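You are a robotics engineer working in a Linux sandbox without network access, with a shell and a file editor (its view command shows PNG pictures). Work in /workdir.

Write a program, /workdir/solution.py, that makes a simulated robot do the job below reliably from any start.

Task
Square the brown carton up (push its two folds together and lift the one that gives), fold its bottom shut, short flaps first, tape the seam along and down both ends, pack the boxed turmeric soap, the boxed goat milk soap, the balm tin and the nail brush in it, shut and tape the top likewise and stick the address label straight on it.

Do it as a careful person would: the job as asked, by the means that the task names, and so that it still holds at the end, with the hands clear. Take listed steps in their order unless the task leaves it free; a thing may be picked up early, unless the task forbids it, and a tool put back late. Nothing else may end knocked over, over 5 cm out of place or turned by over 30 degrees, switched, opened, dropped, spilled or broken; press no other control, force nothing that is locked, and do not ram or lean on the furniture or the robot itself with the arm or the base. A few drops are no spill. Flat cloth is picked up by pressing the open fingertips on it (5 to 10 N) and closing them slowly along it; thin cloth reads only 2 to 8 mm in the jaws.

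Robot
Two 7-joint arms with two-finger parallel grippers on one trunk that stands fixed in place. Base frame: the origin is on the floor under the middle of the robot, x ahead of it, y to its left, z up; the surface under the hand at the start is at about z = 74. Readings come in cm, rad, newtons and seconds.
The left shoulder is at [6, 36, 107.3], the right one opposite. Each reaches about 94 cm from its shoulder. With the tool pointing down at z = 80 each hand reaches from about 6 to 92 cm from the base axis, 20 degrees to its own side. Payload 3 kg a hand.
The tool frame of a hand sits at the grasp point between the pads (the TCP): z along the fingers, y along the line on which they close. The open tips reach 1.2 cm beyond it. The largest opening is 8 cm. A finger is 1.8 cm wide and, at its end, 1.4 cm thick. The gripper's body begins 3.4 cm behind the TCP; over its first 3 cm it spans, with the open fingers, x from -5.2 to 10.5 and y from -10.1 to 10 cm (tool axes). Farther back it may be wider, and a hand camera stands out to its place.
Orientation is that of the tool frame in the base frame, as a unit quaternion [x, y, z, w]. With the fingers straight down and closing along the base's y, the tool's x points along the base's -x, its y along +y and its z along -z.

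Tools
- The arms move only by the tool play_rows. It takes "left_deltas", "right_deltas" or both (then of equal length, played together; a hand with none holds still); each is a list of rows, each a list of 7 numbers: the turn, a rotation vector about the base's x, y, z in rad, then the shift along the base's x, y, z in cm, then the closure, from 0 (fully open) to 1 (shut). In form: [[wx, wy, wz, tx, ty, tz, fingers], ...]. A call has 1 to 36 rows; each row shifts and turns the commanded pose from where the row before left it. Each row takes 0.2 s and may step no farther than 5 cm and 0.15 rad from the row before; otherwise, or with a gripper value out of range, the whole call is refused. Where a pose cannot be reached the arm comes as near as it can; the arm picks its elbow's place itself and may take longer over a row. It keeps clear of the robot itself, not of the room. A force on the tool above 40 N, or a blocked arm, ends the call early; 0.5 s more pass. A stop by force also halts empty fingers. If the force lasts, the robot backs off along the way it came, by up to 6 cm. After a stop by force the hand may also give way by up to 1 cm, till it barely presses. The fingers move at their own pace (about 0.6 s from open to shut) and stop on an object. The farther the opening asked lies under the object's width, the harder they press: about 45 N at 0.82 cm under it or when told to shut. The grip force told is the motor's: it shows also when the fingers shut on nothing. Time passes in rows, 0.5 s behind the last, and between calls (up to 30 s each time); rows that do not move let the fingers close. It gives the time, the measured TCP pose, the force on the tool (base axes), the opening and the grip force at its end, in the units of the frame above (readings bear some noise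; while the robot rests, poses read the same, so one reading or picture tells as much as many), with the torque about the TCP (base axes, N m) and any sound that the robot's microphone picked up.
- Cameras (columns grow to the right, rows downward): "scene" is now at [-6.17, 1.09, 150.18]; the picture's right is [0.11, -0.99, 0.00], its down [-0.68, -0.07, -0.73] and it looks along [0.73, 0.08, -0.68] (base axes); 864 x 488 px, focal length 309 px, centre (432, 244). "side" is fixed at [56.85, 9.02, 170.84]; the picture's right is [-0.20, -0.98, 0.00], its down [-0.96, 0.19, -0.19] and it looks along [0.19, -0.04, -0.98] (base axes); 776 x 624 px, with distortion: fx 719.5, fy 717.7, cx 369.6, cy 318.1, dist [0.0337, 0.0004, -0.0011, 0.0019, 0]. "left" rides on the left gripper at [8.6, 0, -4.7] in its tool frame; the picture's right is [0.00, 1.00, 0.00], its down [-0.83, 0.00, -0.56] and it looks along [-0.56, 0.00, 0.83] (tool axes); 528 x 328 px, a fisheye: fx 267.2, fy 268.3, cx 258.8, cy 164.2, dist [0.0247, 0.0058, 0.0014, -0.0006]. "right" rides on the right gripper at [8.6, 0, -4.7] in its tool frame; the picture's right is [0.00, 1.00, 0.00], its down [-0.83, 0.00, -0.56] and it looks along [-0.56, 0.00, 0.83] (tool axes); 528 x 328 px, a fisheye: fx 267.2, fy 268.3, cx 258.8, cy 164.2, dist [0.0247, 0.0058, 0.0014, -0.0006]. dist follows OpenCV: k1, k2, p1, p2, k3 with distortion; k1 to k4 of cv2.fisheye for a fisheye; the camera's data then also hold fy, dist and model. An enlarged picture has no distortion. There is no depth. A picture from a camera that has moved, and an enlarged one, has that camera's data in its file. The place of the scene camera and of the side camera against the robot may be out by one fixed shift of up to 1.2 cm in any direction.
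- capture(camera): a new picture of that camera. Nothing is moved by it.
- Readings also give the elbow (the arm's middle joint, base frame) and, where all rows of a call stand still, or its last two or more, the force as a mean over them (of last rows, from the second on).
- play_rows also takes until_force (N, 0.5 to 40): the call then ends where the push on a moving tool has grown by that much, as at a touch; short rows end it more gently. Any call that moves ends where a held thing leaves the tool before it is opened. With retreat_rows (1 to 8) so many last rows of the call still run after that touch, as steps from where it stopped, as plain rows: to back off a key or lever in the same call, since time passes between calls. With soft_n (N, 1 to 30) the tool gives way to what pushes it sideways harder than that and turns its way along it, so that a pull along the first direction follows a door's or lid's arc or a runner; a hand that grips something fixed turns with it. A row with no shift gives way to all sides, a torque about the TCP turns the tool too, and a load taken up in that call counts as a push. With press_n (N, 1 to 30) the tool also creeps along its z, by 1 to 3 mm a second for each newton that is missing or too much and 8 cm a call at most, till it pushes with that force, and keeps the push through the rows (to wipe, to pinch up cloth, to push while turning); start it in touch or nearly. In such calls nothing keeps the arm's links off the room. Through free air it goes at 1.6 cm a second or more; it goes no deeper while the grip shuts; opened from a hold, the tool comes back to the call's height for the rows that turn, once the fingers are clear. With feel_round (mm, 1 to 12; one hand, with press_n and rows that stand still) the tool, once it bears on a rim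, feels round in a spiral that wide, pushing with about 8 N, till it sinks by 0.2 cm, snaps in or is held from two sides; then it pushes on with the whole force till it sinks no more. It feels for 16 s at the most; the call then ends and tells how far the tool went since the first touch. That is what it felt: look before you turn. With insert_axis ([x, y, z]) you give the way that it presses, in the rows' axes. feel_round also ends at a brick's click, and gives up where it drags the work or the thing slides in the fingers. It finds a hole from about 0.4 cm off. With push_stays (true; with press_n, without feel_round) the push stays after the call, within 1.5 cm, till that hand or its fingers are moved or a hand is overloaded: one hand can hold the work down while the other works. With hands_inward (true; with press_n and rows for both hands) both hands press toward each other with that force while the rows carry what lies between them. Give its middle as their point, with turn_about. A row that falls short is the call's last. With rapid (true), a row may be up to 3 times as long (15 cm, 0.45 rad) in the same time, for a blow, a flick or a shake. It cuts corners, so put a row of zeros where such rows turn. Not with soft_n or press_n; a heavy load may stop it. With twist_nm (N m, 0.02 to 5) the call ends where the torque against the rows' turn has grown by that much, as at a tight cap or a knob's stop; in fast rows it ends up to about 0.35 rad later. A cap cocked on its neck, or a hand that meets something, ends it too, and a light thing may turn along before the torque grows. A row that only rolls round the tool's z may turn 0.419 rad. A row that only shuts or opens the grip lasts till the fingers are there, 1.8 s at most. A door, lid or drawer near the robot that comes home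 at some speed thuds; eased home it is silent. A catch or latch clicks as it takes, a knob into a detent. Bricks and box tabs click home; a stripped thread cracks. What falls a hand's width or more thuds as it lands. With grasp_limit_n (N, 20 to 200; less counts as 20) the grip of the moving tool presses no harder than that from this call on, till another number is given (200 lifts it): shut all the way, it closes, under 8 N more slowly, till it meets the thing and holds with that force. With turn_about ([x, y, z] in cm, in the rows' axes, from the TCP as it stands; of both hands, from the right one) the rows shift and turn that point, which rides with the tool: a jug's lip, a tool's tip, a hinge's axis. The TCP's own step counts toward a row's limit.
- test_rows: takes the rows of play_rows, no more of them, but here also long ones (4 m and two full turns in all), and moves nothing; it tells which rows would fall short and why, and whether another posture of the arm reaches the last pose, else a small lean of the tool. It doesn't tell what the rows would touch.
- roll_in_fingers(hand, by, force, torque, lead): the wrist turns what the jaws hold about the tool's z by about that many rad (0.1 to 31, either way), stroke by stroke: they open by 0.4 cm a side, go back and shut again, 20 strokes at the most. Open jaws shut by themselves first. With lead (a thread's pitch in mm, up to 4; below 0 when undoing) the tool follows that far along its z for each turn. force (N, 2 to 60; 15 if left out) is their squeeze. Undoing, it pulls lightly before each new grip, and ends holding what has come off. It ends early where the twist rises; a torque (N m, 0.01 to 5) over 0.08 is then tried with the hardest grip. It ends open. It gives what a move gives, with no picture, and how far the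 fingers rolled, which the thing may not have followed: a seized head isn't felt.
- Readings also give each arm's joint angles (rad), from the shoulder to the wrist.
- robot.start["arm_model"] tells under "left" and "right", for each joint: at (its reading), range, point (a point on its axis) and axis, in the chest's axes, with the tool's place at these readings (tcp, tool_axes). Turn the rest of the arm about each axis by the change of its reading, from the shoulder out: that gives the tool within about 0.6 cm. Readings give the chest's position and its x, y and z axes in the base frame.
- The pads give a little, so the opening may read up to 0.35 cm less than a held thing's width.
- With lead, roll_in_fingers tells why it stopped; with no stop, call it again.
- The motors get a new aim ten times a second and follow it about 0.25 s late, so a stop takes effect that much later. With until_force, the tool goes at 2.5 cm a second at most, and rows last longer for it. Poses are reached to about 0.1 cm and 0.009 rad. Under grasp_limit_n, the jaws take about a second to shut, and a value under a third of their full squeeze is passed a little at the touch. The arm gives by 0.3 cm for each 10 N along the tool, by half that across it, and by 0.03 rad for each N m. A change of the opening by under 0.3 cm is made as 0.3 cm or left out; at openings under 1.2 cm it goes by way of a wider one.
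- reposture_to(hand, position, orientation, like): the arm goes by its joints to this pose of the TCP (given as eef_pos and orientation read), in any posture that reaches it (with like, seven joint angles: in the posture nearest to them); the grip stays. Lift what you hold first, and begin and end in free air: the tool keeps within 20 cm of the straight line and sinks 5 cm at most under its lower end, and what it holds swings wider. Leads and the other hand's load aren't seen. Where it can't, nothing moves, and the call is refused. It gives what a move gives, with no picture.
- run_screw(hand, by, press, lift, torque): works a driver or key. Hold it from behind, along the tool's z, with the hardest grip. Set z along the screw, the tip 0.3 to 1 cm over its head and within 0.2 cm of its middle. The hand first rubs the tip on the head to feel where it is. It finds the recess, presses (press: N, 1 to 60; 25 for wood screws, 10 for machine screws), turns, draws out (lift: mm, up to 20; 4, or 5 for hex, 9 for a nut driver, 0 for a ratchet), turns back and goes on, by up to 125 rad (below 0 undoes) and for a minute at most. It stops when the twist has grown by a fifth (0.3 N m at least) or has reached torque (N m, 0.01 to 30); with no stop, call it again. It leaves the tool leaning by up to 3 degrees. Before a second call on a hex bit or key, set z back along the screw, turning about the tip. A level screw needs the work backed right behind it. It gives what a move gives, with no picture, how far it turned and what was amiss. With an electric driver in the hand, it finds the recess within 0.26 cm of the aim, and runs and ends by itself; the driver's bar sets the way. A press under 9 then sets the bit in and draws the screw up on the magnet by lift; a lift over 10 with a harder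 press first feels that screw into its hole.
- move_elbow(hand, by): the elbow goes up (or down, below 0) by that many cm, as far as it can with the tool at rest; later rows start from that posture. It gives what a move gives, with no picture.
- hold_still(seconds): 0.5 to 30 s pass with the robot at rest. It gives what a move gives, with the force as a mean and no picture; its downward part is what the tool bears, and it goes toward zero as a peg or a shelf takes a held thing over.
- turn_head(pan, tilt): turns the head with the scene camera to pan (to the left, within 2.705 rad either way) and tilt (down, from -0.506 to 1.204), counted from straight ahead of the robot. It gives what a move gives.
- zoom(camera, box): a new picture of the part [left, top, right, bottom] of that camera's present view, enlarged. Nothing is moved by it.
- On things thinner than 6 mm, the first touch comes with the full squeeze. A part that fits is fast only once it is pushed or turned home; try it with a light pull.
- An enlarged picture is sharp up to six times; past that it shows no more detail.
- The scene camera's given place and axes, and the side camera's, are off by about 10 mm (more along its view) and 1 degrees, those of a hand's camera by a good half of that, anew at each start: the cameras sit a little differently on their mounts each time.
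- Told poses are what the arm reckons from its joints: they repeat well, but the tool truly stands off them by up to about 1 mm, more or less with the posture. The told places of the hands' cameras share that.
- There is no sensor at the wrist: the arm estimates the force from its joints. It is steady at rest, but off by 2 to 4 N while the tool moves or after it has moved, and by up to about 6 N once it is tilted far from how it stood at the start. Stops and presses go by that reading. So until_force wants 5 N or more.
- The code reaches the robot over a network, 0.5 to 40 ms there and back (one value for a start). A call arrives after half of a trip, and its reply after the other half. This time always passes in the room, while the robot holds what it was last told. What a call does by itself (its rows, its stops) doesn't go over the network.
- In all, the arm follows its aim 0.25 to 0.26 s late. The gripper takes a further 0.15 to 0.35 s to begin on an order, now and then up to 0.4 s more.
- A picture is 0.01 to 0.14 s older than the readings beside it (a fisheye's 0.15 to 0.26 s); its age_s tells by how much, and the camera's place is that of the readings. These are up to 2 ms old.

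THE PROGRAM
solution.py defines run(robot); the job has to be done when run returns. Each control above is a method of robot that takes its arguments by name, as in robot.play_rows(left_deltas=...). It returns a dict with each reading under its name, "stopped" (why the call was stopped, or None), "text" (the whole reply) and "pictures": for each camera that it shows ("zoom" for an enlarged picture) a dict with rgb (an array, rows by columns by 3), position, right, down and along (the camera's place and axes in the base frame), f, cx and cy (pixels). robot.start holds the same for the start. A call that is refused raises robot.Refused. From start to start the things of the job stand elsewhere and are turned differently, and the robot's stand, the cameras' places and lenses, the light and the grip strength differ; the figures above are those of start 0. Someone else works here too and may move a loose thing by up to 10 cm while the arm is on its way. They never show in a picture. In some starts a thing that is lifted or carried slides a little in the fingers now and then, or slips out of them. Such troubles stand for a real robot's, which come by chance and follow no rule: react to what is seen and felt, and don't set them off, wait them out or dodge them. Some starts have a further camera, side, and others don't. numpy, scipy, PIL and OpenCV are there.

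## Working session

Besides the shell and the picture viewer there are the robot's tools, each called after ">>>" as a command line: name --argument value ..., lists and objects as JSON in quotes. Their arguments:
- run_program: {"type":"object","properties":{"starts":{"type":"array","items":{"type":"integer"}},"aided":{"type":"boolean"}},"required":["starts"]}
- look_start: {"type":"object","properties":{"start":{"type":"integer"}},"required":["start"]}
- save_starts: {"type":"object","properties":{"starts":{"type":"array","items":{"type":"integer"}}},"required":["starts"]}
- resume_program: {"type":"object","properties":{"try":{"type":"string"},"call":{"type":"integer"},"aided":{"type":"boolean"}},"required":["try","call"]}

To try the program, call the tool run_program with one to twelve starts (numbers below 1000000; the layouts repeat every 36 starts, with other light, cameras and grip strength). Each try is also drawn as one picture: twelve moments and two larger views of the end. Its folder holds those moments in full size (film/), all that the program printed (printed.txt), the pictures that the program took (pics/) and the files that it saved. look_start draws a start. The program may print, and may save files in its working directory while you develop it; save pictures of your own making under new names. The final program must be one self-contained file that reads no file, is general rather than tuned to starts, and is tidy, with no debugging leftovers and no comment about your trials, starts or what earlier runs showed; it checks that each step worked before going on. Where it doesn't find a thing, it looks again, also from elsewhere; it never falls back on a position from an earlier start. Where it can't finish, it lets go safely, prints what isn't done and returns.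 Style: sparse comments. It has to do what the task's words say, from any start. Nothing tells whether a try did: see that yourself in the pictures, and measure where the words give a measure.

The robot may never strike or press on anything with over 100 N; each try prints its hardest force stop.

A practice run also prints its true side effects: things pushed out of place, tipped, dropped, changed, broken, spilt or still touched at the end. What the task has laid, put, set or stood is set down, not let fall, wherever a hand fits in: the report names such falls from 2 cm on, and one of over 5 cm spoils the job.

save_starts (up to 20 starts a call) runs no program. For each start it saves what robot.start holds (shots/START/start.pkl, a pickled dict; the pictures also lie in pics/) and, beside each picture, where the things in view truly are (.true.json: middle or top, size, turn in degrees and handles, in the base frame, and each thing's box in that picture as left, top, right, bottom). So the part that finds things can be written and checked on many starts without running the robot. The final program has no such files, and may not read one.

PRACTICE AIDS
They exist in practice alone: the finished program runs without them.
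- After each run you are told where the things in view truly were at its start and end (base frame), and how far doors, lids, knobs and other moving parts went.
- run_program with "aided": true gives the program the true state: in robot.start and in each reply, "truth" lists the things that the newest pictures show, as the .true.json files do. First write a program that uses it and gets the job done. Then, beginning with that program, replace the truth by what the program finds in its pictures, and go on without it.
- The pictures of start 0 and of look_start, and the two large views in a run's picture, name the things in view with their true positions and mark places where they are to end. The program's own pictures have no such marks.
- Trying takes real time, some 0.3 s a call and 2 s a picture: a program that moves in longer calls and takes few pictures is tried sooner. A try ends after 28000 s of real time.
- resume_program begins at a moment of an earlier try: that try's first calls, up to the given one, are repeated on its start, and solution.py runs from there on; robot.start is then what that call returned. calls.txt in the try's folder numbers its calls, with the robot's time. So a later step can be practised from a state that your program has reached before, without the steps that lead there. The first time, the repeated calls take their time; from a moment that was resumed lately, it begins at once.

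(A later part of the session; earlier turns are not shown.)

```bash
cd /workdir; cat src/a_base.py src/b_vision.py src/c_robot.py
```

```text
"""Erects a carton, tapes its bottom, packs it, tapes its top and labels it (cm, degrees, newtons)."""
import collections
import contextlib
import itertools

import cv2
import numpy as np
from scipy.spatial.transform import Rotation

X, Y, Z = np.eye(3)
HANDS = ('left', 'right')
SIDE = {'left': 1, 'right': -1}
TABLE, MAT = 74.0, 74.5
TIP = 1.2
CAMERA = np.array([8.6, 0, -4.7])
CAMERA_AXIS = np.array([-0.562, 0, 0.827])


class Failed(Exception):
    pass


class OutOfReach(Failed):
    pass


class Slipped(Failed):
    pass


def vec(*values):
    return np.array(values, float)


def unit(v):
    return np.asarray(v, float) / np.linalg.norm(v)


def sin(deg):
    return np.sin(np.radians(deg))


def cos(deg):
    return np.cos(np.radians(deg))


def heading(deg):
    return vec(cos(deg), sin(deg), 0)


def rot(axis, deg):
    return Rotation.from_rotvec(unit(axis) * np.radians(deg)).as_matrix()


def at_height(p, z):
    return vec(p[0], p[1], z)


def wrap(deg, period=360):
    return (deg + period / 2) % period - period / 2


def frame(z, x):
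    """Tool axes with the fingers along z and the camera towards x."""
    z = unit(z)
    x = unit(x - z * (z @ x))
    return np.column_stack([x, np.cross(z, x), z])


def tilted(d, tilt=0):
    """Fingers down, camera towards d, the camera's side raised by tilt."""
    return frame(d * sin(tilt) - Z * cos(tilt), d * cos(tilt) + Z * sin(tilt))


def viewing(target, d, tilt, distance):
    """Tool pose whose camera has the target in the middle of its picture."""
    R = tilted(d, tilt)
    return target - R @ (CAMERA + distance * CAMERA_AXIS), R, 0


def clasping(middle, yaw, half, pitch=0, slope=9):
    """Both hands' fingertips on either side of a point, turned by pitch about the line between them."""
    down = heading(yaw) * sin(pitch) - Z * cos(pitch)
    poses = {}
    for h in HANDS:
        out = SIDE[h] * heading(yaw + 90)
        R = frame(down * sin(slope) - out * cos(slope), -out * sin(slope) - down * cos(slope))
        poses[h] = middle + half * out - R @ vec(0.9, 0, TIP), R, 0.55
    return poses


def both(poses):
    return {h: [pose[h] for pose in poses] for h in HANDS}


# ---------------------------------------------------------------- vision

FOCAL, WIDE, HIGH = 267.0, 720, 400
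MIDDLE = np.array([WIDE / 2, HIGH / 2])
CORNERS = np.array(list(itertools.product((0, 1), repeat=3)), float)


def ramp(x, low, high):
    return np.clip((x - low) / (high - low), 0, 1)


TONES = {
    'brown': lambda r, b, light: ramp(r - b, 0.15, 0.5) * ramp(r, -0.1, 0.1),
    'cream': lambda r, b, light: ramp(r - b, 0.0, 0.35) * ramp(r, -0.15, 0.0) * ramp(b + 2 * r, -0.4, -0.2),
    'green': lambda r, b, light: ramp(-r, 0.1, 0.4),
    'red': lambda r, b, light: ramp(r, 0.3, 0.65),
    'yellow': lambda r, b, light: ramp(-b - r, 0.2, 0.6) * ramp(r, -0.1, 0.0),
    'white': lambda r, b, light: light - 2 * np.maximum(np.abs(r) - 0.12, 0) - 2 * np.maximum(np.abs(b) - 0.15, 0),
}


class Eye:
    """A hand camera: its lens, its colour cast and the error of its mount."""

    def __init__(self, shot):
        x, y = (np.mgrid[:HIGH, :WIDE][::-1] - MIDDLE[:, None, None]) / FOCAL
        r = np.maximum(np.hypot(x, y), 1e-9)
        t = np.arctan(r)
        scale = t * np.polyval([*shot['dist'][::-1], 1], t * t) / r
        self.u = (shot['cx'] + shot['f'] * x * scale).astype(np.float32)
        self.v = (shot['cy'] + shot['fy'] * y * scale).astype(np.float32)
        rows, columns = shot['rgb'].shape[:2]
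        self.inside = (self.u > 1) & (self.u < columns - 2) & (self.v > 1) & (self.v < rows - 2)
        self.mount = np.zeros(6)
        self.cast = None


class View:
    """One picture of a hand camera, freed of distortion and colour cast."""

    def __init__(self, eye, shot, opening):
        self.eye = eye
        self.told = np.array(shot['position']), np.column_stack([shot[k] for k in ('right', 'down', 'along')])
        self.rgb = cv2.remap(shot['rgb'].astype(np.float32), eye.u, eye.v, cv2.INTER_LINEAR)
        logs = np.log(cv2.GaussianBlur(self.rgb, (0, 0), 0.8) + 8)
        chroma = logs[..., ::2] - logs[..., 1:2]
        self.valid = eye.inside & ~self.fingers(opening)
        if eye.cast is None:
            eye.cast = np.median(chroma[self.valid & (np.abs(chroma).max(2) < 0.25)], axis=0)
        self.channels = (*np.moveaxis(chroma - eye.cast, 2, 0), logs[..., 1])
        self.tones = {}

    @staticmethod
    def fingers(opening):
        axes = np.column_stack([Y, np.cross(CAMERA_AXIS, Y), CAMERA_AXIS])
        mask = np.zeros((HIGH, WIDE), np.uint8)
        for s in (1, -1):
            finger = vec(-1.7, s * (opening / 2 - 0.6), -2) + CORNERS * vec(3.4, s * 3.2, 3.9)
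            q = (finger - CAMERA) @ axes
            cv2.fillConvexPoly(mask, cv2.convexHull((MIDDLE + FOCAL * q[:, :2] / q[:, 2:]).astype(np.int32)), 1)
        return mask > 0

    def tone(self, name):
        if name not in self.tones:
            self.tones[name] = TONES[name](*self.channels).astype(np.float32)
        return self.tones[name]

    def project(self, points):
        p, R = self.told
        mount = self.eye.mount
        q = (points - p - R @ mount[:3]) @ R @ Rotation.from_rotvec(np.radians(mount[3:])).as_matrix()
        return MIDDLE + FOCAL * q[..., :2] / np.maximum(q[..., 2:], 1.0)

    def sample(self, image, pixels):
        """Values of an image at these pixels, NaN where nothing can be seen."""
        pixels = pixels.astype(np.float32)
        image = np.where(self.valid, image, np.nan).astype(np.float32)
        return cv2.remap(image, pixels[..., 0], pixels[..., 1], cv2.INTER_LINEAR, borderValue=np.nan)

    def mask(self, solids):
        mask = np.zeros((HIGH, WIDE), np.uint8)
        for solid in solids:
            cv2.fillConvexPoly(mask, cv2.convexHull((16 * self.project(solid)).astype(np.int32)), 1, shift=4)
        return mask

    def outline(self, solids):
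        """Points on the silhouette of convex solids: corner numbers, shares between them, pixels, normals."""
        parts, first = [], 0
        for solid in solids:
            q = self.project(solid)
            hull = cv2.convexHull(q.astype(np.float32), returnPoints=False)[:, 0]
            for i, j in zip(hull, np.roll(hull, -1)):
                step = q[j] - q[i]
                length = np.linalg.norm(step)
                if length < 2:
                    continue
                count = int(min(length, 600) / 5) + 1
                t = (np.arange(count) + 0.5) / count
                normal = vec(step[1], -step[0]) / length
                parts.append(np.column_stack([np.full(count, first + i), np.full(count, first + j), t,
                                              q[i] + t[:, None] * step, np.tile(normal, (count, 1))]))
            first += len(solid)
        rows = np.vstack(parts or [np.zeros((1, 7))])
        beyond = rows[:, 3:5] + np.array([2.0, 4.0])[:, None, None] * rows[:, 5:7]
        rows = rows[(self.sample(self.mask(solids), beyond) < 0.3).all(0)]
        return rows[:, :2].astype(int), rows[:, 2:3], rows[:, 3:5], rows[:, 5:7]

    def edge_offsets(self, tone, pixels, normals, reach):
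        """How far along each normal the tone ends, and how clearly."""
        steps = np.arange(-reach - 3, reach + 4)
        profile = self.sample(self.tone(tone), pixels[:, None] + steps[:, None] * normals[:, None])
        windows = np.lib.stride_tricks.sliding_window_view(profile, 7, axis=1)
        drop = np.nan_to_num(windows @ vec(0.25, 0.35, 0.4, 0, -0.4, -0.35, -0.25))
        best = np.argmax(drop * (1 - 0.4 * np.abs(steps[3:-3]) / reach), axis=1)
        offset = best - reach
        for _ in range(2):
            across = (pixels[:, None] + (offset[:, None] + np.arange(-3, 4))[..., None] * normals[:, None]).astype(np.float32)
            change = np.diff(cv2.remap(self.rgb, across[..., 0], across[..., 1], cv2.INTER_LINEAR), axis=1)
            slope = np.maximum((change * change.sum(1, keepdims=True)).sum(2), 0) ** 2 + 1e-9
            offset = offset + slope @ (np.arange(6) - 2.5) / slope.sum(1)
        return offset, drop[np.arange(len(best)), best]


def block(origin, a, b, c):
    return origin + CORNERS @ np.array([a, b, c])


def slab(pose, length, width, low, high):
    a, b = heading(pose[2]) * length, heading(pose[2] + 90) * width
    return block(at_height(pose, low) - (a + b) / 2, a, b, (high - low) * Z)


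def disc(centre, radius, low, high):
    return np.array([at_height(centre + radius * heading(a), z) for a in range(0, 360, 15) for z in (low, high)])


def fit(model, guess, spread, views, tone, reaches=(20, 12, 7, 4, 3), eye=None):
    """Moves the model's outline onto the edges of a tone. Gives its parameters and the share that matched.

    With an eye, that camera's mount is estimated as well."""
    count = len(guess)
    prior = np.r_[guess, np.zeros(6 if eye else 0)].astype(float)
    spread = np.r_[spread, [0.6] * (6 if eye else 0)]
    x = np.r_[guess, eye.mount if eye else []].astype(float)

    def corners(x):
        if eye:
            eye.mount = x[count:]
        return model(x[:count])

    def misfit(x):
        points = np.vstack(corners(x))
        errors = []
        for view, ends, t, edge, normals in found:
            q = view.project(points)
            errors.append(((q[ends[:, 0]] * (1 - t) + q[ends[:, 1]] * t - edge) * normals).sum(1))
        return np.concatenate(errors)

    for reach in reaches:
        solids, found, clear = corners(x), [], []
        for view in views:
            ends, t, pixels, normals = view.outline(solids)
            if len(pixels):
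                offset, drop = view.edge_offsets(tone, pixels, normals, reach)
                found.append((view, ends, t, pixels + offset[:, None] * normals, normals))
                clear.append(drop > 0.25)
        if not found:
            return x[:count], 0.0
        clear = np.concatenate(clear)
        for scale in (reach / 2, reach / 3, reach / 4):
            error = misfit(x)
            J = np.column_stack([(misfit(x + d) - error) / 0.01 for d in 0.01 * np.eye(len(x))])
            weight = clear / (1 + (error / scale) ** 2) / (4 * scale) ** 2
            x = x - np.linalg.solve(J.T @ (weight[:, None] * J) + np.diag(spread ** -2.0),
                                    J.T @ (weight * error) + (x - prior) / spread ** 2)
    return x[:count], float(np.mean(clear & (np.abs(misfit(x)) < 2)))


def plan_view(views, tone, heights, middle, radius, cell):
    """The least of a tone that any view shows above each place at these heights; also gives the places."""
    steps = np.arange(-radius, radius, cell)
    places = np.stack(np.broadcast_arrays(middle[0] + steps[:, None], middle[1] + steps, 0.0), -1)
    layers = [view.sample(view.tone(tone), view.project(places + z * Z)) for view in views for z in heights]
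    return np.fmin.reduce(layers), places


def rectangle(length, width):
    """Points round a rectangle, each with its outward normal."""
    shares = np.linspace(-0.38, 0.38, 5)
    return np.array([row for s in (1, -1) for t in shares
                     for row in ([s * length / 2, t * width, s, 0], [t * length, s * width / 2, 0, s])])


def circle(radius):
    return np.array([[radius * cos(a), radius * sin(a), cos(a), sin(a)] for a in range(0, 360, 18)])


def spot(views, tone, shape, heights, middle, radius, yaws=range(-90, 90, 4), gap=0.5):
    """Where a tone best fills a shape and ends at its rim: pose, and the share of the rim that agrees."""
    cell = gap / 2
    margin = int((np.linalg.norm(shape[:, :2], axis=1).max() + gap) / cell) + 2
    plan, places = plan_view(views, tone, heights, middle, radius + margin * cell, cell)
    size = len(plan) - 2 * margin
    best = None, -1
    for yaw in yaws:
        turned = shape.reshape(-1, 2, 2) @ rot(Z, -yaw)[:2, :2]
        score = 0
        for point, normal in turned:
            inner, outer = (plan[i:i + size, j:j + size] for i, j in
                            (np.rint((point + s * gap * normal) / cell).astype(int) + margin for s in (-1, 1)))
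            contrast = np.nan_to_num(inner - outer, nan=0.1)
            score = score + np.clip(contrast, -0.3, 0.3) / 0.3 + 0.02 * contrast
        i, j = np.unravel_index(np.argmax(score), score.shape)
        if score[i, j] / len(shape) > best[1]:
            best = vec(*places[i + margin, j + margin, :2], yaw), score[i, j] / len(shape)
    return best
# ---------------------------------------------------------------- motion

def attitude(h, R):
    """A hand's lean from the vertical and the heading of its camera, unwrapped to the wrist's range (rad)."""
    axis = np.cross(-Z, R[:, 2])
    lean = axis / np.sinc(np.arccos(np.clip(-R[2, 2], -1, 1)) / np.pi)
    x = Rotation.from_rotvec(-lean).apply(R[:, 0])
    middle = 130 - 60 * SIDE[h] * R[1, 2]
    return np.r_[lean, np.radians(wrap(SIDE[h] * np.degrees(np.arctan2(x[1], x[0])) - middle) + middle)]


def axes(h, attitude):
    return Rotation.from_rotvec(attitude[:3]).as_matrix() @ tilted(heading(SIDE[h] * np.degrees(attitude[3])))


class Arms:
    """Drives both hands through waypoints (position, axes, closure) and keeps the commanded poses."""

    def __init__(self, robot):
        self.robot, self.reply = robot, robot.start
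        self.pose, self.eyes, self.heard = {}, {}, collections.Counter()
        for h in HANDS:
            self.pose[h] = (*self.measured(h), 1 - min(self.opening(h), 8) / 8)

    def measured(self, h):
        return np.array(self.reply[h + '_eef_pos']), Rotation.from_quat(self.reply[h + '_orientation']).as_matrix()

    def opening(self, h):
        return self.reply[h + '_width']

    def force(self, h):
        return np.array(self.reply[h + '_force'])

    def torque(self, h):
        return np.array(self.reply[h + '_ft_torque'])

    def resync(self):
        self.pose = {h: (*self.measured(h), self.pose[h][2]) for h in HANDS}

    def go(self, left=None, right=None, speed=3.0, turn=0.148, **options):
        """Speed and turn are per row. A waypoint may leave parts out. False if a touch ended the move."""
        paths = {h: [path] if isinstance(path, tuple) else path
                 for h, path in zip(HANDS, (left, right)) if path is not None}
        now = {h: self.pose[h] for h in paths}
        steps = []
        for i in range(max(map(len, paths.values()))):
            goal, begin, change = {}, {}, {}
            for h, path in paths.items():
                given = path[min(i, len(path) - 1)] + (None, None)
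                goal[h] = tuple(old if new is None else new for old, new in zip(now[h], given))
                begin[h] = attitude(h, now[h][1])
                change[h] = attitude(h, goal[h][1]) - begin[h]
            need = max(max(np.linalg.norm(goal[h][0] - now[h][0]) / speed,
                           (np.linalg.norm(change[h][:3]) + abs(change[h][3])) / turn) for h in paths)
            count = max(1, int(np.ceil(need - 1e-6)))
            for share in np.arange(1, count + 1) / count:
                steps.append({h: (now[h][0] + share * (goal[h][0] - now[h][0]),
                                  axes(h, begin[h] + share * change[h]), goal[h][2]) for h in paths})
            now = goal
        swinging = 'left' in paths and speed >= 2
        while steps:
            count = int(np.clip((47 - self.reply['left_elbow'][1]) / 2, 3, 36)) if swinging else 36
            if not self.play(steps[:count], options):
                return False
            if swinging and self.reply['left_elbow'][1] > 41:
                self.raise_elbow()
            steps = steps[count:]
        return True

    def play(self, steps, options):
        rows = {h + '_deltas': [] for h in steps[0]}
        for step in steps:
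            for h, (p, R, closure) in step.items():
                spin = Rotation.from_matrix(R @ self.pose[h][1].T).as_rotvec()
                rows[h + '_deltas'].append([float(x) for x in (*spin, *(p - self.pose[h][0]), closure)])
                self.pose[h] = p, R, closure
        self.reply = self.robot.play_rows(**rows, **options)
        for line in self.reply['text'].splitlines():
            if line.startswith('heard:'):
                self.heard.update(sound.strip() for sound in line[6:].split(','))
        stop = self.reply['stopped'] or ''
        if not stop and 'out of reach' not in self.reply['text']:
            return True
        self.resync()
        if not stop or 'the other arm' in stop:
            raise OutOfReach('a place is out of reach')
        if 'left the tool' in stop:
            raise Slipped('a thing slipped out of the fingers')
        if 'passed its limit' in stop or 'blocked' in stop:
            raise Failed('a hand met something in its way')
        return False

    def go_towards(self, *paths, **options):
        with contextlib.suppress(OutOfReach):
            self.go(*paths, **options)

    def rise(self, z, *hands):
        low = {h: (at_height(self.pose[h][0], z),) for h in hands or HANDS if self.pose[h][0][2] < z - 0.5}
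        if low:
            self.go_towards(**low)

    def reposture(self, h, p, R, like):
        self.reply = self.robot.reposture_to(hand=h, position=p.tolist(), like=like,
                                             orientation=Rotation.from_matrix(R).as_quat().tolist())
        self.resync()

    def raise_elbow(self):
        """Keeps the left elbow off the wall beside the table."""
        self.reply = self.robot.move_elbow(hand='left', by=15)

    def grip(self, h, closure, **options):
        return self.go(**{h: (None, None, closure)}, **options)

    def release(self, h, closure):
        self.go(**{h: [(None, None, closure)] * 5})

    def holds(self, h, width):
        return abs(self.opening(h) - width) < 0.45

    def wait(self, seconds):
        self.reply = self.robot.hold_still(seconds=seconds)

    def look(self, *hands):
        """Pictures from these hands. Both hands are free then, so their commanded poses are rid of drift."""
        self.wait(0.5)
        self.resync()
        views = []
        for h in hands:
            shot = self.robot.capture(camera=h)['pictures'][h]
            if h not in self.eyes:
                self.eyes[h] = Eye(shot)
            views.append(View(self.eyes[h], shot, self.opening(h)))
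        return views
```

```bash
cd /workdir; cat src/d_models.py
```

```text
# ---------------------------------------------------------------- the things

LONG, SHORT, TALL, FLAP, CARD = 22.0, 15.0, 9.6, 7.6, 0.35
BOTTOM_UP, UPRIGHT = TABLE + TALL / 2 + FLAP, TABLE + TALL / 2 + 0.2
MATS = {'left': (24, 19), 'right': (33, 19)}
LABEL, FEEDER, HANDLE = (11.4, 7.6), 81.5, 2.2
FINE = (8, 5, 3, 3)


def carton_solids(middle, a, b, c, angle, *ends):
    """Walls round the axis c, the long ones along a. Each end gives its flaps' inward angles (+a, -a, +b, -b)."""
    d = b * sin(angle) - a * cos(angle)
    n = a * sin(angle) + b * cos(angle)
    walls = [(s * LONG / 2 * a, SHORT * d, s * n, TALL / 2 - CARD) for s in (1, -1)]
    walls += [(s * SHORT / 2 * d, LONG * a, s * b, TALL / 2) for s in (1, -1)]
    solids = []
    for i, (centre, along, out, hinge) in enumerate(walls):
        solids.append(block(middle + centre - along / 2 - hinge * c, along, CARD * out, 2 * hinge * c))
        for s, flaps in zip((1, -1), ends):
            reach, face = s * c * cos(flaps[i]) - out * sin(flaps[i]), out * cos(flaps[i]) + s * c * sin(flaps[i])
            root = middle + centre - 0.49 * along + s * hinge * c + CARD / 2 * (out - face)
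            solids.append(block(root, 0.98 * along, FLAP * reach, CARD * face))
    return solids


def lying_solids(x):
    """From the middle of the lowest wall, the heading of the sleeve's axis and the opening angle."""
    c, a = heading(x[2]), heading(x[2] + 90)
    middle = at_height(x, TABLE + CARD) + SHORT / 2 * (Z * sin(x[3]) - a * cos(x[3]))
    return carton_solids(middle, a, Z, c, x[3], [0] * 4, [0] * 4)


def standing_solids(x, height):
    """From the middle, the heading of the long walls, the corner angle and the upper flaps' angles."""
    lower = [0 if height == BOTTOM_UP else 90] * 4
    return carton_solids(at_height(x, height), heading(x[2]), heading(x[2] + 90), Z, x[3], x[4:8], lower)


def gun_solids(x):
    """The red parts, from the grip point on the handle."""
    p, a, b = at_height(x, 0), heading(x[2]), heading(x[2] + 90)
    return [slab([*(p - 5.3 * a)[:2], x[2]], 12.9, 2.16, 76.2, 78.8), disc(p + 7.1 * a + 2.7 * b, 3.8, 80, 80.06)]


def in_hand(corners, slip, p, R):
    """A solid between the fingers, slid along the tool's x and z and turned about its y."""
    return [p + (corners @ rot(Y, slip[2]).T + vec(slip[0], 0, slip[1])) @ R.T]


def sideways(R, lean=40):
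    """The right hand leant over, so that the gun's heavy head turns it less in the fingers."""
    return R @ rot(X, -lean)


def allowing_for(slip, p, R):
    """The pose that puts a thing which has slid in the fingers where this pose would have put it."""
    R = R @ rot(Y, -slip[2])
    return p - R @ vec(slip[0], 0, slip[1]), R


Good = collections.namedtuple('Good', 'tone length width height depth shape solids')
GOODS = {
    'turmeric soap': Good('yellow', 8, 5.6, 2.6, 0.6, rectangle(8, 5.6), lambda x: [slab(x, 8, 5.6, x[3], x[3] + 2.6)]),
    'goat milk soap': Good('white', 8, 5.6, 2.6, 0.6, rectangle(8, 5.6), lambda x: [slab(x, 8, 5.6, x[3], x[3] + 2.6)]),
    'balm tin': Good('white', 5.3, 5.3, 2.6, 0.2, circle(2.3), lambda x: [disc(at_height(x, 0), 2.33, x[3] + 2.6, x[3] + 2.62)]),
    'nail brush': Good('cream', 9, 3.6, 2.9, 0.6, rectangle(9, 3.4),
                       lambda x: [slab(x, 9.1, 3.5, x[3], x[3] + 1.3), slab(x, 8.4, 3.1, x[3] + 1.3, x[3] + 2.9)]),
}


def best_fit(model, guesses, spread, views, tone, reaches=(20, 12, 7, 4, 3)):
    """The first guess that leads to a good fit, or else the best of them."""
    best = None, -1
    for guess in guesses:
        best = max(best, fit(model, guess, spread, views, tone, reaches), key=lambda result: result[1])
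        if best[1] > 0.8:
            break
    return best


def locate_lying(views, middle, angles):
    """The carton on its side, opened by about one of these angles."""
    def guesses():
        for angle in angles:
            yield [*middle, angle]
        for angle in angles:
            over = SHORT * cos(angle)
            pose, _ = spot(views, 'brown', rectangle(24.4, LONG + over), [TABLE + 0.6 + 0.7 * SHORT * sin(angle)],
                           middle, 20, range(-60, 61, 4), 1.2)
            yield [*(pose[:2] + over / 2 * heading(pose[2] + 90)[:2]), pose[2], angle]
    return best_fit(lying_solids, guesses(), (2, 2, 6, 12), views, 'brown')


def locate_standing(views, guesses, height):
    def best(guesses):
        return max((fit(lambda x: standing_solids(x, height), guess, (2, 2, 6, 2, 20, 20, 20, 20), views, 'brown')
                    for guess in guesses), key=lambda result: result[1])

    x, share = best(guesses)
    if share > 0.8:
        return x, share
    pose, _ = spot(views, 'brown', rectangle(LONG + 1, SHORT + 1), [TABLE + 0.5, height + 4], x, 14, gap=1.2)
    others = [x + change * vec(0, 0, 0, 0, 1, 1, 1, 1) for change in (-20, 20)]
    others += [np.r_[place, guess[3:]] for place in (x[:3], pose) for guess in guesses]
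    return max((x, share), best(others), key=lambda result: result[1])


def locate_gun(views, middle, radius):
    core, _ = spot(views, 'red', circle(3.8), [80], middle, radius, [0])
    guesses = [[*(core - 7.1 * heading(a) - 2.7 * heading(a + 90))[:2], a] for a in range(-90, 91, 5)]
    bars = np.array([at_height(x, 78.8) + np.linspace(-10.7, 0.3, 12)[:, None] * heading(x[2]) for x in guesses])
    filled = np.nansum([view.sample(view.tone('red'), view.project(bars)) for view in views], (0, 2))
    return fit(gun_solids, guesses[np.argmax(filled)], (1, 1, 6), views, 'red', (12, 7, 4, 3))


def locate_held_gun(views, p, R):
    handle = block(vec(-1.15, -1.08, -1.3), 12.9 * X, 2.16 * Y, 2.6 * Z)
    return best_fit(lambda x: in_hand(handle, x, p, R), ([0, 0, 0], [-1, 0, 0], [0, 0, 15]), (1, 1, 10), views, 'red')


def locate_good(name, views, middle, radius):
    """Place and heading of one of the goods, and the height that it stands on."""
    good = GOODS[name]
    heights = [MAT + good.height] + [MAT + 0.5] * (good.tone == 'cream')
    pose, share = spot(views, good.tone, good.shape, heights, middle, radius, range(0, 180, 6))
    x, matched = fit(good.solids, [*pose, MAT], (0.6, 0.6, 6, 0.3), views, good.tone, FINE)
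    return x, min(share, matched + 0.3)


def locate_label(views, middle, radius, height=FEEDER):
    pose, share = spot(views, 'white', rectangle(*LABEL), [height], middle, radius, range(-72, 73, 4))
    x, matched = fit(lambda x: [slab(x, *LABEL, x[3] - 0.02, x[3])], [*pose, height], (1, 1, 5, 0.1), views, 'white', FINE)
    return x, min(share, matched + 0.3)


def locate_held_label(views, p, R):
    """Its slip in the fingers, and by how much it droops."""
    sheet = block(vec(-LABEL[1] / 2, 0, -0.8), LABEL[1] * X, 0.02 * Y, LABEL[0] * Z)
    guesses = [[0, 0, twist, droop] for twist in (0, 10, -10) for droop in (0, 12, -12)]
    return best_fit(lambda x: in_hand(sheet @ rot(X, x[3]).T, x, p, R), guesses, (0.3, 0.7, 8, 10), views, 'white')


def tape_contrast(views, box, along, down):
    """By how much these places on the carton's middle line are redder, and shinier, than the card on both sides."""
    points = np.array([[[box.top(a, across, -d) for across in band] for band in ((-1, 0, 1), (3.6, 4.4, 5.2), (-3.6, -4.4, -5.2))]
                       for a, d in np.broadcast(along, down)])
    contrast = np.zeros((2, len(points)))
    for view in views:
        r, b, light = view.channels
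        for i, image in enumerate((r - b, light)):
            bands = view.sample(image, view.project(points.reshape(-1, 3, 3))).mean(1).reshape(-1, 3)
            contrast[i] = np.fmax(contrast[i], bands[:, 0] - np.fmax(bands[:, 1], bands[:, 2]))
    return contrast


def taped(*places):
    return np.mean(tape_contrast(*places).max(0) > 0.12) > 0.85


def table_edge(views):
    """The front edge's x: the line in the table's plane where all views see a step in brightness."""
    xs = np.arange(44, 62, 0.2)
    places = np.stack(np.broadcast_arrays(xs[:, None], np.arange(-40, 40.0), TABLE), -1)
    steps = []
    for view in views:
        pixels = view.project(places)
        light = view.sample(view.channels[2], pixels)
        plain = view.sample(view.tone('green') + view.tone('brown'), pixels) < 0.3
        steps.append(np.where(plain[3:] & plain[:-3], np.minimum(np.abs(light[3:] - light[:-3]), 0.3), np.nan))
    return xs[np.argmax(np.nansum(steps, (0, 2)) / (np.isfinite(steps).sum((0, 2)) + 20))] + 0.3


class Carton:
    """The standing carton: u points along it, away from the robot, and v to the left."""

    def __init__(self, x, height):
        self.x, self.height = np.array(x, float), height
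        self.middle, self.u, self.v = at_height(x, height), heading(x[2]), heading(x[2] + 90)
        self.short_flaps, self.long_flaps = self.x[4:6], self.x[6:8]

    def top(self, along=0, across=0, up=0):
        return self.middle + along * self.u + across * self.v + (TALL / 2 + 0.2 + up) * Z


def hand_points(p, R, closure):
    out = 4 * (1 - closure) + 1.4
    points = [(x, s * y, z) for s in (1, -1) for x in (-0.9, 0.9) for y, z in ((out, TIP), (out + 1, -2))]
    points += [(x, y, z) for x in (-3.1, 3.1) for y in np.linspace(-10.2, 10.2, 11) for z in (-3.7, -10)]
    points += [(x, y, -4.5) for x in (-5.2, 8, 10.5) for y in (-2.2, 0, 2.2)]
    return p + np.array(points) @ R.T


def clearance(points, obstacles):
    """Least gap between points and upright blocks (pose, length, width, top)."""
    gaps = []
    for x, length, width, top in obstacles:
        local = (points - at_height(x, top)) @ rot(Z, x[2])
        gaps.append(np.max([np.abs(local[:, 0]) - length / 2, np.abs(local[:, 1]) - width / 2, local[:, 2]], 0).min())
    return min(gaps)
```

```bash
cd /workdir; cat src/e_job.py
```

```text
# ---------------------------------------------------------------- the job

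SEEN = 0.6
ASIDE = 3.75
YAW, ROLLING_YAW = -18, -8
PARKED = {h: (vec(54, 36 * SIDE[h], 104), tilted(-X), 0) for h in HANDS}
PACKING = (('turmeric soap', -2.5, 74.7, 25), ('goat milk soap', -2.5, 77.3, 22), ('balm tin', 4.5, 74.9, 15), ('nail brush', -2.2, 79.8, 15))
LEVEL_POSTURE = [0.78, 0.6, 0.06, 2.48, -2.31, 1.66, 0.4]


class Job:
    def __init__(self, robot):
        self.arms = Arms(robot)
        self.mats, self.goods, self.taken, self.lost, self.packed = {}, {}, {}, {}, set()
        self.strip_laid = False
        self.edge = self.place = self.lying = self.box = self.feeder = self.label = self.slip = self.views = None

    def attempt(self, step):
        """Does a step; after a mishap it lets go, looks at the carton again and takes the step up anew."""
        for tries in range(5):
            try:
                if tries and self.box:
                    self.find_box()
                elif tries and self.lying is not None and self.lying[3] > 12:
                    self.view_end(self.lying[3], 90, 55, 25)
                if self.box and not self.label:
                    self.centre_box()
                return step()
            except (Failed, self.arms.robot.Refused) as error:
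                trouble = error
                self.let_go()
        raise Failed(trouble)

    def let_go(self):
        """Frees both hands, raises them and puts back what they have taken."""
        arms = self.arms
        arms.resync()
        top = self.box.top()[2] if self.box else TABLE + 10
        for h in sorted(HANDS, key=lambda h: h not in self.taken):
            with contextlib.suppress(Failed):
                p, R, closure = arms.pose[h]
                if h not in self.taken:
                    arms.release(h, closure if self.label == 'held' else min(closure, 0.6))
                    arms.go_towards(**{h: (p - 5 * R[:, 2],)}, speed=1)
                arms.rise(top + (24 if h in self.taken else 17), h)
        for h in list(self.taken):
            with contextlib.suppress(Failed):
                self.put_back(h)

    # ---- looking

    def search(self, what, stations, locate):
        """Looks from one station after the other till the thing is made out."""
        for station in stations:
            self.arms.go_towards(**station)
            self.views = self.arms.look(*station)
            found, share = locate(self.views)
            if share > SEEN:
                return found
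        raise Failed(f'the {what} cannot be seen')

    def search_with(self, h, what, middle, yaw, locate):
        stations = [{h: viewing(middle + shift * X, heading(SIDE[h] * (yaw + turn)), tilt, distance)}
                    for shift, turn, tilt, distance in ((0, 0, 22, 27), (-3, -35, 10, 36), (3, 20, 15, 38))]
        return self.search(what, stations, lambda views: locate(views, middle, 20))

    def find_lying(self, *angles):
        middle = at_height(self.lying, TABLE + 1) - 6 * Y + 8 * sin(angles[0]) * (Y + Z)
        stations = [{h: viewing(middle + 8 * SIDE[h] * Y, heading(yaw * SIDE[h]), 10, distance)[:2] + (1,) for h in HANDS}
                    for yaw, distance in ((110, 34), (85, 38), (135, 38))]
        self.lying = self.search('carton', stations, lambda views: locate_lying(views, self.lying[:3], angles))
        return self.lying

    def find_box(self, expected=(None,) * 4):
        """Renews the standing carton's place. Each flap stands at its expected angle or still as it did."""
        box = self.box
        hands = ('right',) if self.label == 'held' else [h for h in HANDS if h not in self.taken]
        options = [[old] if new is None else [new, old] for new, old in zip(expected, box.x[4:])]
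        guesses = [np.r_[box.x[:4], flaps] for flaps in itertools.product(*options)]
        middle = at_height(box.middle, max(box.height, UPRIGHT + 3))
        stations = [{h: viewing(middle, rot(Z, turn * SIDE[h]) @ box.v * SIDE[h], 0, distance)[:2] + (1,) for h in hands}
                    for turn, distance in ((0, 31), (20, 36), (-20, 36))]
        self.box = Carton(self.search('carton', stations, lambda views: locate_standing(views, guesses, box.height)), box.height)
        if np.linalg.norm(self.box.middle - box.middle) > 3:
            raise Failed('the carton does not stay in its place')
        return self.box

    def view_end(self, *angles):
        middle = at_height(self.lying, TABLE + 7)
        stations = [{'left': viewing(middle, heading(yaw), tilt, distance)[:2] + (1,)}
                    for yaw, tilt, distance in ((100, 0, 36), (125, 0, 38), (70, 5, 38))]
        angles += (angles[0] - 15, angles[0] + 12)
        self.lying = self.search('carton', stations, lambda views: locate_lying(views, self.lying[:3], angles))

    def survey(self):
        """Measures how each hand camera sits, from views of the mat on its side, and finds the table's edge."""
        arms, views = self.arms, {h: [] for h in HANDS}
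        for h, size in MATS.items():
            def locate(seen):
                views[h] += seen
                return spot(seen, 'green', rectangle(*size), [MAT], vec(70, 32 * SIDE[h]), 18, gap=1.2)
            stations = [{h: (vec(x, y * SIDE[h], z), tilted(-X, 10), 0)} for x, y, z in ((56, 30, 106), (62, 24, 110), (52, 38, 110))]
            self.mats[h] = self.search('mat', stations, locate)
        for yaw, tilt, distance, forward, outward in ((265, 5, 33, 0, 0), (180, 25, 26, 0, -13), (95, 5, 33, 0, -2),
                                                      (95, 20, 25, -11, 0), (30, 25, 30, 0, 0), (150, 20, 24, 0, 0)):
            arms.go_towards(**{h: viewing(at_height(self.mats[h], MAT) + vec(forward, outward * SIDE[h], 0),
                                          heading(yaw * SIDE[h]), tilt, distance) for h in HANDS}, speed=4)
            for h, view in zip(HANDS, arms.look(*HANDS)):
                views[h].append(view)
        for h, size in MATS.items():
            self.mats[h], share = fit(lambda x: [slab(x, *size, TABLE, MAT)], self.mats[h], (2, 2, 8), views[h], 'green',
                                      (20, 14, 9, 5, 3, 3), arms.eyes[h])
            if share < 0.5:
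                raise Failed('the views of the mat do not agree')
        self.edge = table_edge(views['left'] + views['right'])
        self.place = vec(self.edge + 12.5, -4.2, 0)
        self.lying = vec(self.edge + 16, (self.mats['left'][1] + self.mats['right'][1]) / 2 + 5, 0, 0)

    # ---- squaring up

    def slide_to_edge(self):
        """Drags the flat carton between the mats, its near flaps beyond the table's edge."""
        arms, mat = self.arms, self.mats['left']
        x, slope = self.edge + 9.1, np.tan(np.radians(wrap(mat[2], 90)))
        goal = vec(x, mat[1] - 12 * np.hypot(1, slope) + (x - mat[0]) * slope - 4 * abs(slope) - 14, 0, 0)

        def tips(pose, up):
            a, p = heading(pose[2] + 90), at_height(pose, TABLE + up)
            return {'left': (p + 5 * a + 2 * Z, tilted(a), 1), 'right': (p - 15 * a + 2.45 * Z, tilted(-a), 1)}

        for _ in range(5):
            pose = self.find_lying(2)
            if (np.abs(pose - goal)[:3] < (0.8, 0.8, 3)).all() or pose[3] > 12:
                return
            arms.go(**tips(pose, 8))
            seen, share = fit(lying_solids, pose, (2, 2, 6, 1), arms.look(*HANDS), 'brown')
            if share > 0.5 and np.linalg.norm(seen[:2] - pose[:2]) < 1.5:
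                arms.go(**tips(pose, 0.7), speed=1.5)
                arms.go(**tips(pose, -0.9), speed=0.4)
                arms.go(**tips(goal, -0.9), speed=0.7, turn=0.04)
                self.lying = goal
            arms.rise(TABLE + 8)
        raise Failed('the flat carton does not slide to the edge')

    def open_folds(self):
        """Pushes the two folds together and lifts the right one, which gives."""
        arms = self.arms
        for squeeze in (1.3, 1.5, 1.7, 1.7):
            self.slide_to_edge()
            middle, c, a = at_height(self.lying, TABLE), heading(self.lying[2]), heading(self.lying[2] + 90)

            def left(push, up=0):
                R = rot(c, -8) @ tilted(a)
                return middle + (11 - push) * a + (0.28 + up) * Z - R @ vec(-0.9, 0, TIP), R, 0.4

            def right(push, up=0, lean=8):
                R = rot(c, lean) @ tilted(-a)
                return middle - (26 - push) * a + (0.82 + up) * Z - R @ vec(-0.9, 0, TIP), R, 0.4

            def arc(angle, push=0):
                return right(SHORT * (1 - cos(angle)) + push, SHORT * sin(angle) - 0.12)

            if self.lying[3] < 12:
                arms.go([left(-0.9, 3), left(-0.9, 0.5), left(-0.9)], [right(-1, up, -8) for up in (3, 0.3, -0.2)], speed=2)
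                arms.go(left(-0.6), right(-0.6), speed=1)
                arms.go([left(0.4), left(0.5), left(squeeze)], [right(0.4), right(0.5, 1.5), right(squeeze, 1.5)], speed=0.3)
                arms.go(left(squeeze - 1), arc(8, 0.45), speed=0.5)
                arms.go(right=[arc(angle, (52 - angle) / 100) for angle in range(12, 53, 4)], speed=1.1)
                arms.wait(6)
                arms.go(right=[arc(angle) for angle in range(48, 19, -4)] + [arc(18, -2)], speed=1.1)
                arms.go(left(-0.7, 2), right(-2.3, 8), speed=1.5)
                arms.rise(TABLE + 18)
            if self.find_lying(22, 35, 10, 2)[3] > 12:
                return
        raise Failed('the carton does not open')

    def square(self):
        """Bends the walls past the right angle, by a near flap, till they rest square."""
        arms, peak = self.arms, 135
        arms.reposture('right', vec(self.edge - 7, self.lying[1] - 16, TABLE + 20), frame(X, heading(-90) * cos(60) + Z * sin(60)), LEVEL_POSTURE)
        for _ in range(6):
            middle, c, a = at_height(self.lying, TABLE), heading(self.lying[2]), heading(self.lying[2] + 90)
            angle = self.lying[3]
            if abs(angle - 90) < 1.8:
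                return

            def pinch(angle, back=0, aside=0, closure=1):
                wall, out = Z * sin(angle) - a * cos(angle), a * sin(angle) + Z * cos(angle)
                p = middle + (aside - LONG / 2) * a + CARD * Z + 4 * wall - CARD / 2 * out - (11.2 + back) * c
                return p, frame(c, wall), closure

            p, R, _ = pinch(angle, 5)
            arms.go(PARKED['left'], [(at_height(p, max(p[2], TABLE + 10)), R, 0.65), (p,)])
            arms.go(right=pinch(angle, closure=0.65), speed=1)
            arms.grip('right', 1)
            held = arms.opening('right') > 0.08
            if held:
                if angle > 70:
                    peak = min(peak + 1.4 * (90 - angle), 150) if angle < 90 else 90 - 40 - 1.4 * (angle - 90)
                arms.go(right=[pinch(x) for x in np.linspace(angle, peak, int(abs(peak - angle) / 6) + 2)], turn=0.12)
                arms.wait(12)
                arms.go(right=[pinch(x) for x in np.linspace(peak, 90, 8)] + [pinch(90, 0, -3 * (angle < 70))], speed=1, turn=0.1)
                self.lying = self.lying - np.r_[3 * (angle < 70) * a[:2], 0, 0]
            p, R, _ = arms.pose['right']
            arms.release('right', 0.6)
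            arms.go(right=(p - 5 * c,))
            self.view_end(90 if held else angle)
        raise Failed('the carton does not stay square')

    def stand_up(self):
        """Takes the uppermost near flap and sets the sleeve on its far end."""
        if self.box:
            return
        arms = self.arms
        goal = at_height(self.place, BOTTOM_UP - 0.1)
        for _ in range(3):
            middle, c, a = at_height(self.lying, TABLE), heading(self.lying[2]), heading(self.lying[2] + 90)
            shear = -SHORT * cos(self.lying[3]) * a
            p, R, centre = middle + shear - 11 * c + 15.5 * Z, frame(c, -a), middle + shear / 2 + 7.85 * Z
            arms.go(PARKED['left'], (p - 4.5 * c, R, 0.5))
            arms.go(right=(p,), speed=1.2)
            arms.grip('right', 1)

            def carry(place, share):
                turned = rot(Z, (YAW - 90 - self.lying[2]) * share ** 2) @ rot(a, 90 * share)
                return place + turned @ (p - centre), turned @ R

            if arms.opening('right') > 0.08:
                arms.go(right=carry(centre + 3 * Z, 0), speed=1)
            if arms.opening('right') > 0.08:
                break
            arms.release('right', 0.4)
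            arms.go(right=(arms.pose['right'][0] - 5 * c,))
            self.view_end(90)
        else:
            raise Failed('the carton cannot be lifted')
        path = [carry(centre + (goal - centre) * s + (3 + 5 * np.sin(np.pi * s)) * Z, s) for s in np.linspace(0, 1, 13)[1:]]
        arms.go(right=path, speed=2, turn=0.14)
        self.box = Carton([*goal[:2], YAW, 180 - self.lying[3], 0, 0, 0, 0], BOTTOM_UP)
        arms.go(right=[carry(goal + up * Z, 1) for up in (1.2, 0.1)], speed=0.7)
        arms.release('right', 0.5)
        arms.rise(BOTTOM_UP + 19)
        self.find_box()

    def centre_box(self):
        """Shifts the carton, if need be, to where both hands reach all round it."""
        arms = self.arms
        for _ in range(3):
            box = self.box
            goal = Carton([*self.place[:2], YAW, *box.x[3:]], box.height)
            if np.linalg.norm(box.middle - goal.middle) < 2.5 and abs(box.x[2] - YAW) < 5:
                return
            along, lift = (0, 0.8) if box.height == BOTTOM_UP else (-4.5, 0)

            def beside(carton, half, up=0, slope=9):
                return clasping(carton.top(along, 0, up - 1.8), carton.x[2], half, 0, slope)

            arms.raise_elbow()
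            arms.go(**beside(box, 18, 16, 40))
            arms.raise_elbow()
            arms.go(**both([beside(box, 15.5, 3), beside(box, 9.2)]), speed=2)
            arms.go(**both([beside(box, 7.55), beside(box, 7.55, lift)]), speed=0.3)
            arms.go(**beside(goal, 7.55, lift), speed=0.7, turn=0.03)
            self.box = goal
            arms.go(**both([beside(goal, 7.55), beside(goal, 9.2)]), speed=0.4)
            arms.go(**both([beside(goal, 15.5, 3), beside(goal, 18, 16, 40)]))
            self.find_box()
        raise Failed('the carton cannot be shifted')

    # ---- flaps

    def over_short_flaps(self, inward, up):
        """Each hand's outer fingertip at a short flap, from its hinge: the left hand's near, the right hand's far."""
        box, poses = self.box, {}
        for h, lean in (('left', 18), ('right', 0)):
            n = SIDE[h] * box.u
            turned = rot(np.cross(Z, n), -lean)
            tip = box.top(0, 0, up - 0.55) + (inward - 11.2) * n
            poses[h] = tip + turned @ (TIP * Z - 4 * n), turned @ tilted(SIDE[h] * box.v), 0
        return poses

    def outside_long_flaps(self, angle, reach, slope=38, gap=1.35):
        """Both hands' fingertips beside the long flaps when these are folded in by an angle."""
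        box, poses = self.box, {}
        for h in HANDS:
            out = SIDE[h] * box.v
            R = frame(-out * cos(slope) - Z * sin(slope), out * sin(slope) - Z * cos(slope))
            tip = box.top(-2, 0, reach * cos(angle) + gap * sin(angle) - 0.2) + (7.67 - reach * sin(angle) + gap * cos(angle)) * out
            poses[h] = tip - 0.3 * R[:, 2], R, 0.4
        return poses

    def circle_round(self, *poses):
        """Takes both hands between the carton's sides and its ends without their meeting."""
        box, arms = self.box, self.arms
        wide = {h: (box.top(-9 * SIDE[h], 13 * SIDE[h], 14), tilted(SIDE[h] * box.v)) for h in HANDS}
        arms.go(**both([wide, *poses]))

    def draw_in(self, side):
        """Tips the far (1) or near (-1) short flap inward, with a fingertip on its edge."""
        arms, box = self.arms, self.box

        def on_edge(angle, reach=7.25):
            return box.top(side * (11.2 - 7.5 * sin(angle)), 0, reach * cos(angle) - 0.55 + TIP), tilted(-box.v), 1

        start = box.short_flaps[int(side < 0)]
        p, R, _ = on_edge(start)
        arms.go((box.top(-8, 22, 16),), [(at_height(p, box.height + 17), R, 1), on_edge(start, 9)])
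        arms.go(right=[on_edge(angle) for angle in (*np.linspace(start, 30, 7), 40, 50, 60, 68)], speed=0.6)
        arms.wait(1)
        arms.rise(box.height + 17)
        self.find_box((38, None)[::side] + (None, None))

    def crease_short_flaps(self):
        """Presses both flaps well past the level, so that they spring back to it."""
        arms, over = self.arms, self.over_short_flaps
        self.circle_round(over(1.6, 10))
        arms.go(**over(1.6, 7.5))
        path = ((1.7, 5.4), (2.7, 4.4), (2.8, 2), (2.6, 0), (2.2, -2), (1.6, -3.8))
        arms.go(**both([over(*point) for point in path]), speed=0.6)
        arms.wait(4)
        arms.go(**both([over(2.2, -1), over(2.2, 10)]), speed=1.5)
        self.circle_round()
        self.box.short_flaps[:] = 85
        self.find_box()

    def fold_short_flaps(self):
        for _ in range(8):
            far, near = self.box.short_flaps
            if min(far, near) > 55:
                return
            if min(far, near) < 22:
                self.draw_in(-1 if near < 22 else 1)
            else:
                self.crease_short_flaps()
        raise Failed('the short flaps do not fold')

    def fold_long_flaps(self):
        arms, beside = self.arms, self.outside_long_flaps
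        for _ in range(3):
            arms.raise_elbow()
            if min(self.box.long_flaps) < -15:
                arms.go(**beside(0, 12, 80, 9.5))
                arms.raise_elbow()
                arms.go(**beside(0, 2.5, 80, 9.5), speed=2)
                arms.go(**both([beside(0, 2.8, 80, 6), beside(0, 4.5, 70, 3.4), beside(0, 5.5, 50, 1.9), beside(0, 5.5)]), speed=0.6)
            else:
                arms.go(**beside(0, 11, gap=10))
                arms.raise_elbow()
                arms.go(**beside(0, 5.5, gap=2.5))
            path = ((15, 5.5), (30, 5.2), (50, 4.5), (70, 4), (80, 3.6), (94, 3.6))
            arms.go(**both([beside(*point) for point in path]), speed=0.5)
            arms.wait(4)
            arms.go(**both([beside(60, 4.5), beside(30, 5, gap=3), beside(20, 7, gap=8)]), speed=1.5)
            if min(self.find_box((None, None, 50, 50)).long_flaps) > 35:
                return
        raise Failed('the long flaps do not fold')

    def spread_flaps(self):
        """Bends the upper flaps outward, to make room for a hand."""
        arms, box = self.arms, self.box
        self.circle_round(self.over_short_flaps(3, 11))
        arms.go(**self.over_short_flaps(2.6, 6.2), speed=2)
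        arms.go(**both([self.over_short_flaps(1.4, 6.2), self.over_short_flaps(-1.6, 5)]), speed=0.6)
        arms.wait(2)
        arms.go(**both([self.over_short_flaps(1.4, 6.2), self.over_short_flaps(2.6, 12)]), speed=1.5)
        self.circle_round()

        def inside(angle, reach, gap):
            poses = self.outside_long_flaps(-angle, reach, 85, -gap)
            return {h: (p + 2 * box.u - 0.2 * R[:, 2], R, 0.6) for h, (p, R, _) in poses.items()}

        for _ in range(3):
            arms.go(**both([inside(0, 12, 2.2), inside(0, 6.3, 2.2)]), speed=2)
            path = [inside(angle, 6, 1.1) for angle in (5, 20, 40, 60)] + [inside(angle, 5.6, 1) for angle in (80, 100)]
            arms.go(**both(path), speed=0.7)
            arms.wait(4)
            arms.go(**both([inside(70, 5.6, 1.5), inside(45, 6, 2), inside(20, 14, 2)]), speed=1.2)
            box = self.find_box((None, None, -55, -55))
            if max(box.long_flaps) < -40:
                return
        raise Failed('the long flaps do not stay open')

    def roll_over(self):
        """Clasps the carton between both hands and rolls it onto its bottom in two quarter turns."""
        arms, box = self.arms, self.box
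        middle, yaw = box.middle, box.x[2]
        arms.raise_elbow()
        arms.go(**clasping(middle + 10 * Z, yaw, 15, 20))
        arms.raise_elbow()
        for begin, pitch, offset, aside in ((0, 48, 0, -1.3), (90, 62, 2.4, 0)):
            middle = middle - offset * heading(yaw)
            corners = np.array([(along, up + offset) for along in (-11.35, 11.35) for up in (5, -12.4)])
            arms.go(**clasping(middle, yaw, 9.2, pitch))
            arms.go(**clasping(middle, yaw, 7.55, pitch), speed=0.3)
            path = []
            for share in np.linspace(0, 1, 10):
                lowest = (corners @ vec(-sin(begin + 90 * share), cos(begin + 90 * share))).min()
                place = at_height(middle + (self.place + aside * Y - middle) * share, TABLE - lowest + 1.5)
                path.append(clasping(place, yaw + (ROLLING_YAW - yaw) * share, 7.55, pitch - 90 * share))
            arms.go(**both(path), speed=1.2, turn=0.1)
            middle, yaw = place - 1.5 * Z, ROLLING_YAW
            if begin:
                self.box = Carton([*middle[:2], yaw, 180 - box.x[3], 0, 0, 0, 0], UPRIGHT)
            arms.go(**both([clasping(middle, yaw, half, pitch - 90) for half in (7.55, 9.2)]), speed=0.4)
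        arms.go(**both([clasping(middle + 5 * Z, yaw, 12, -15), clasping(middle + 20 * Z, yaw, 18, 0, 40)]))

    def turn_over(self):
        if self.box.height == BOTTOM_UP:
            self.roll_over()
        unturned = Carton([*self.find_box().x[:4], 90, 90, 90, 90], BOTTOM_UP)
        redder, _ = tape_contrast(self.views, unturned, np.arange(-10, 11), 0)
        if np.sum(redder > 0.25) > 2:
            self.box = unturned
            raise Failed('the carton does not turn over')
```

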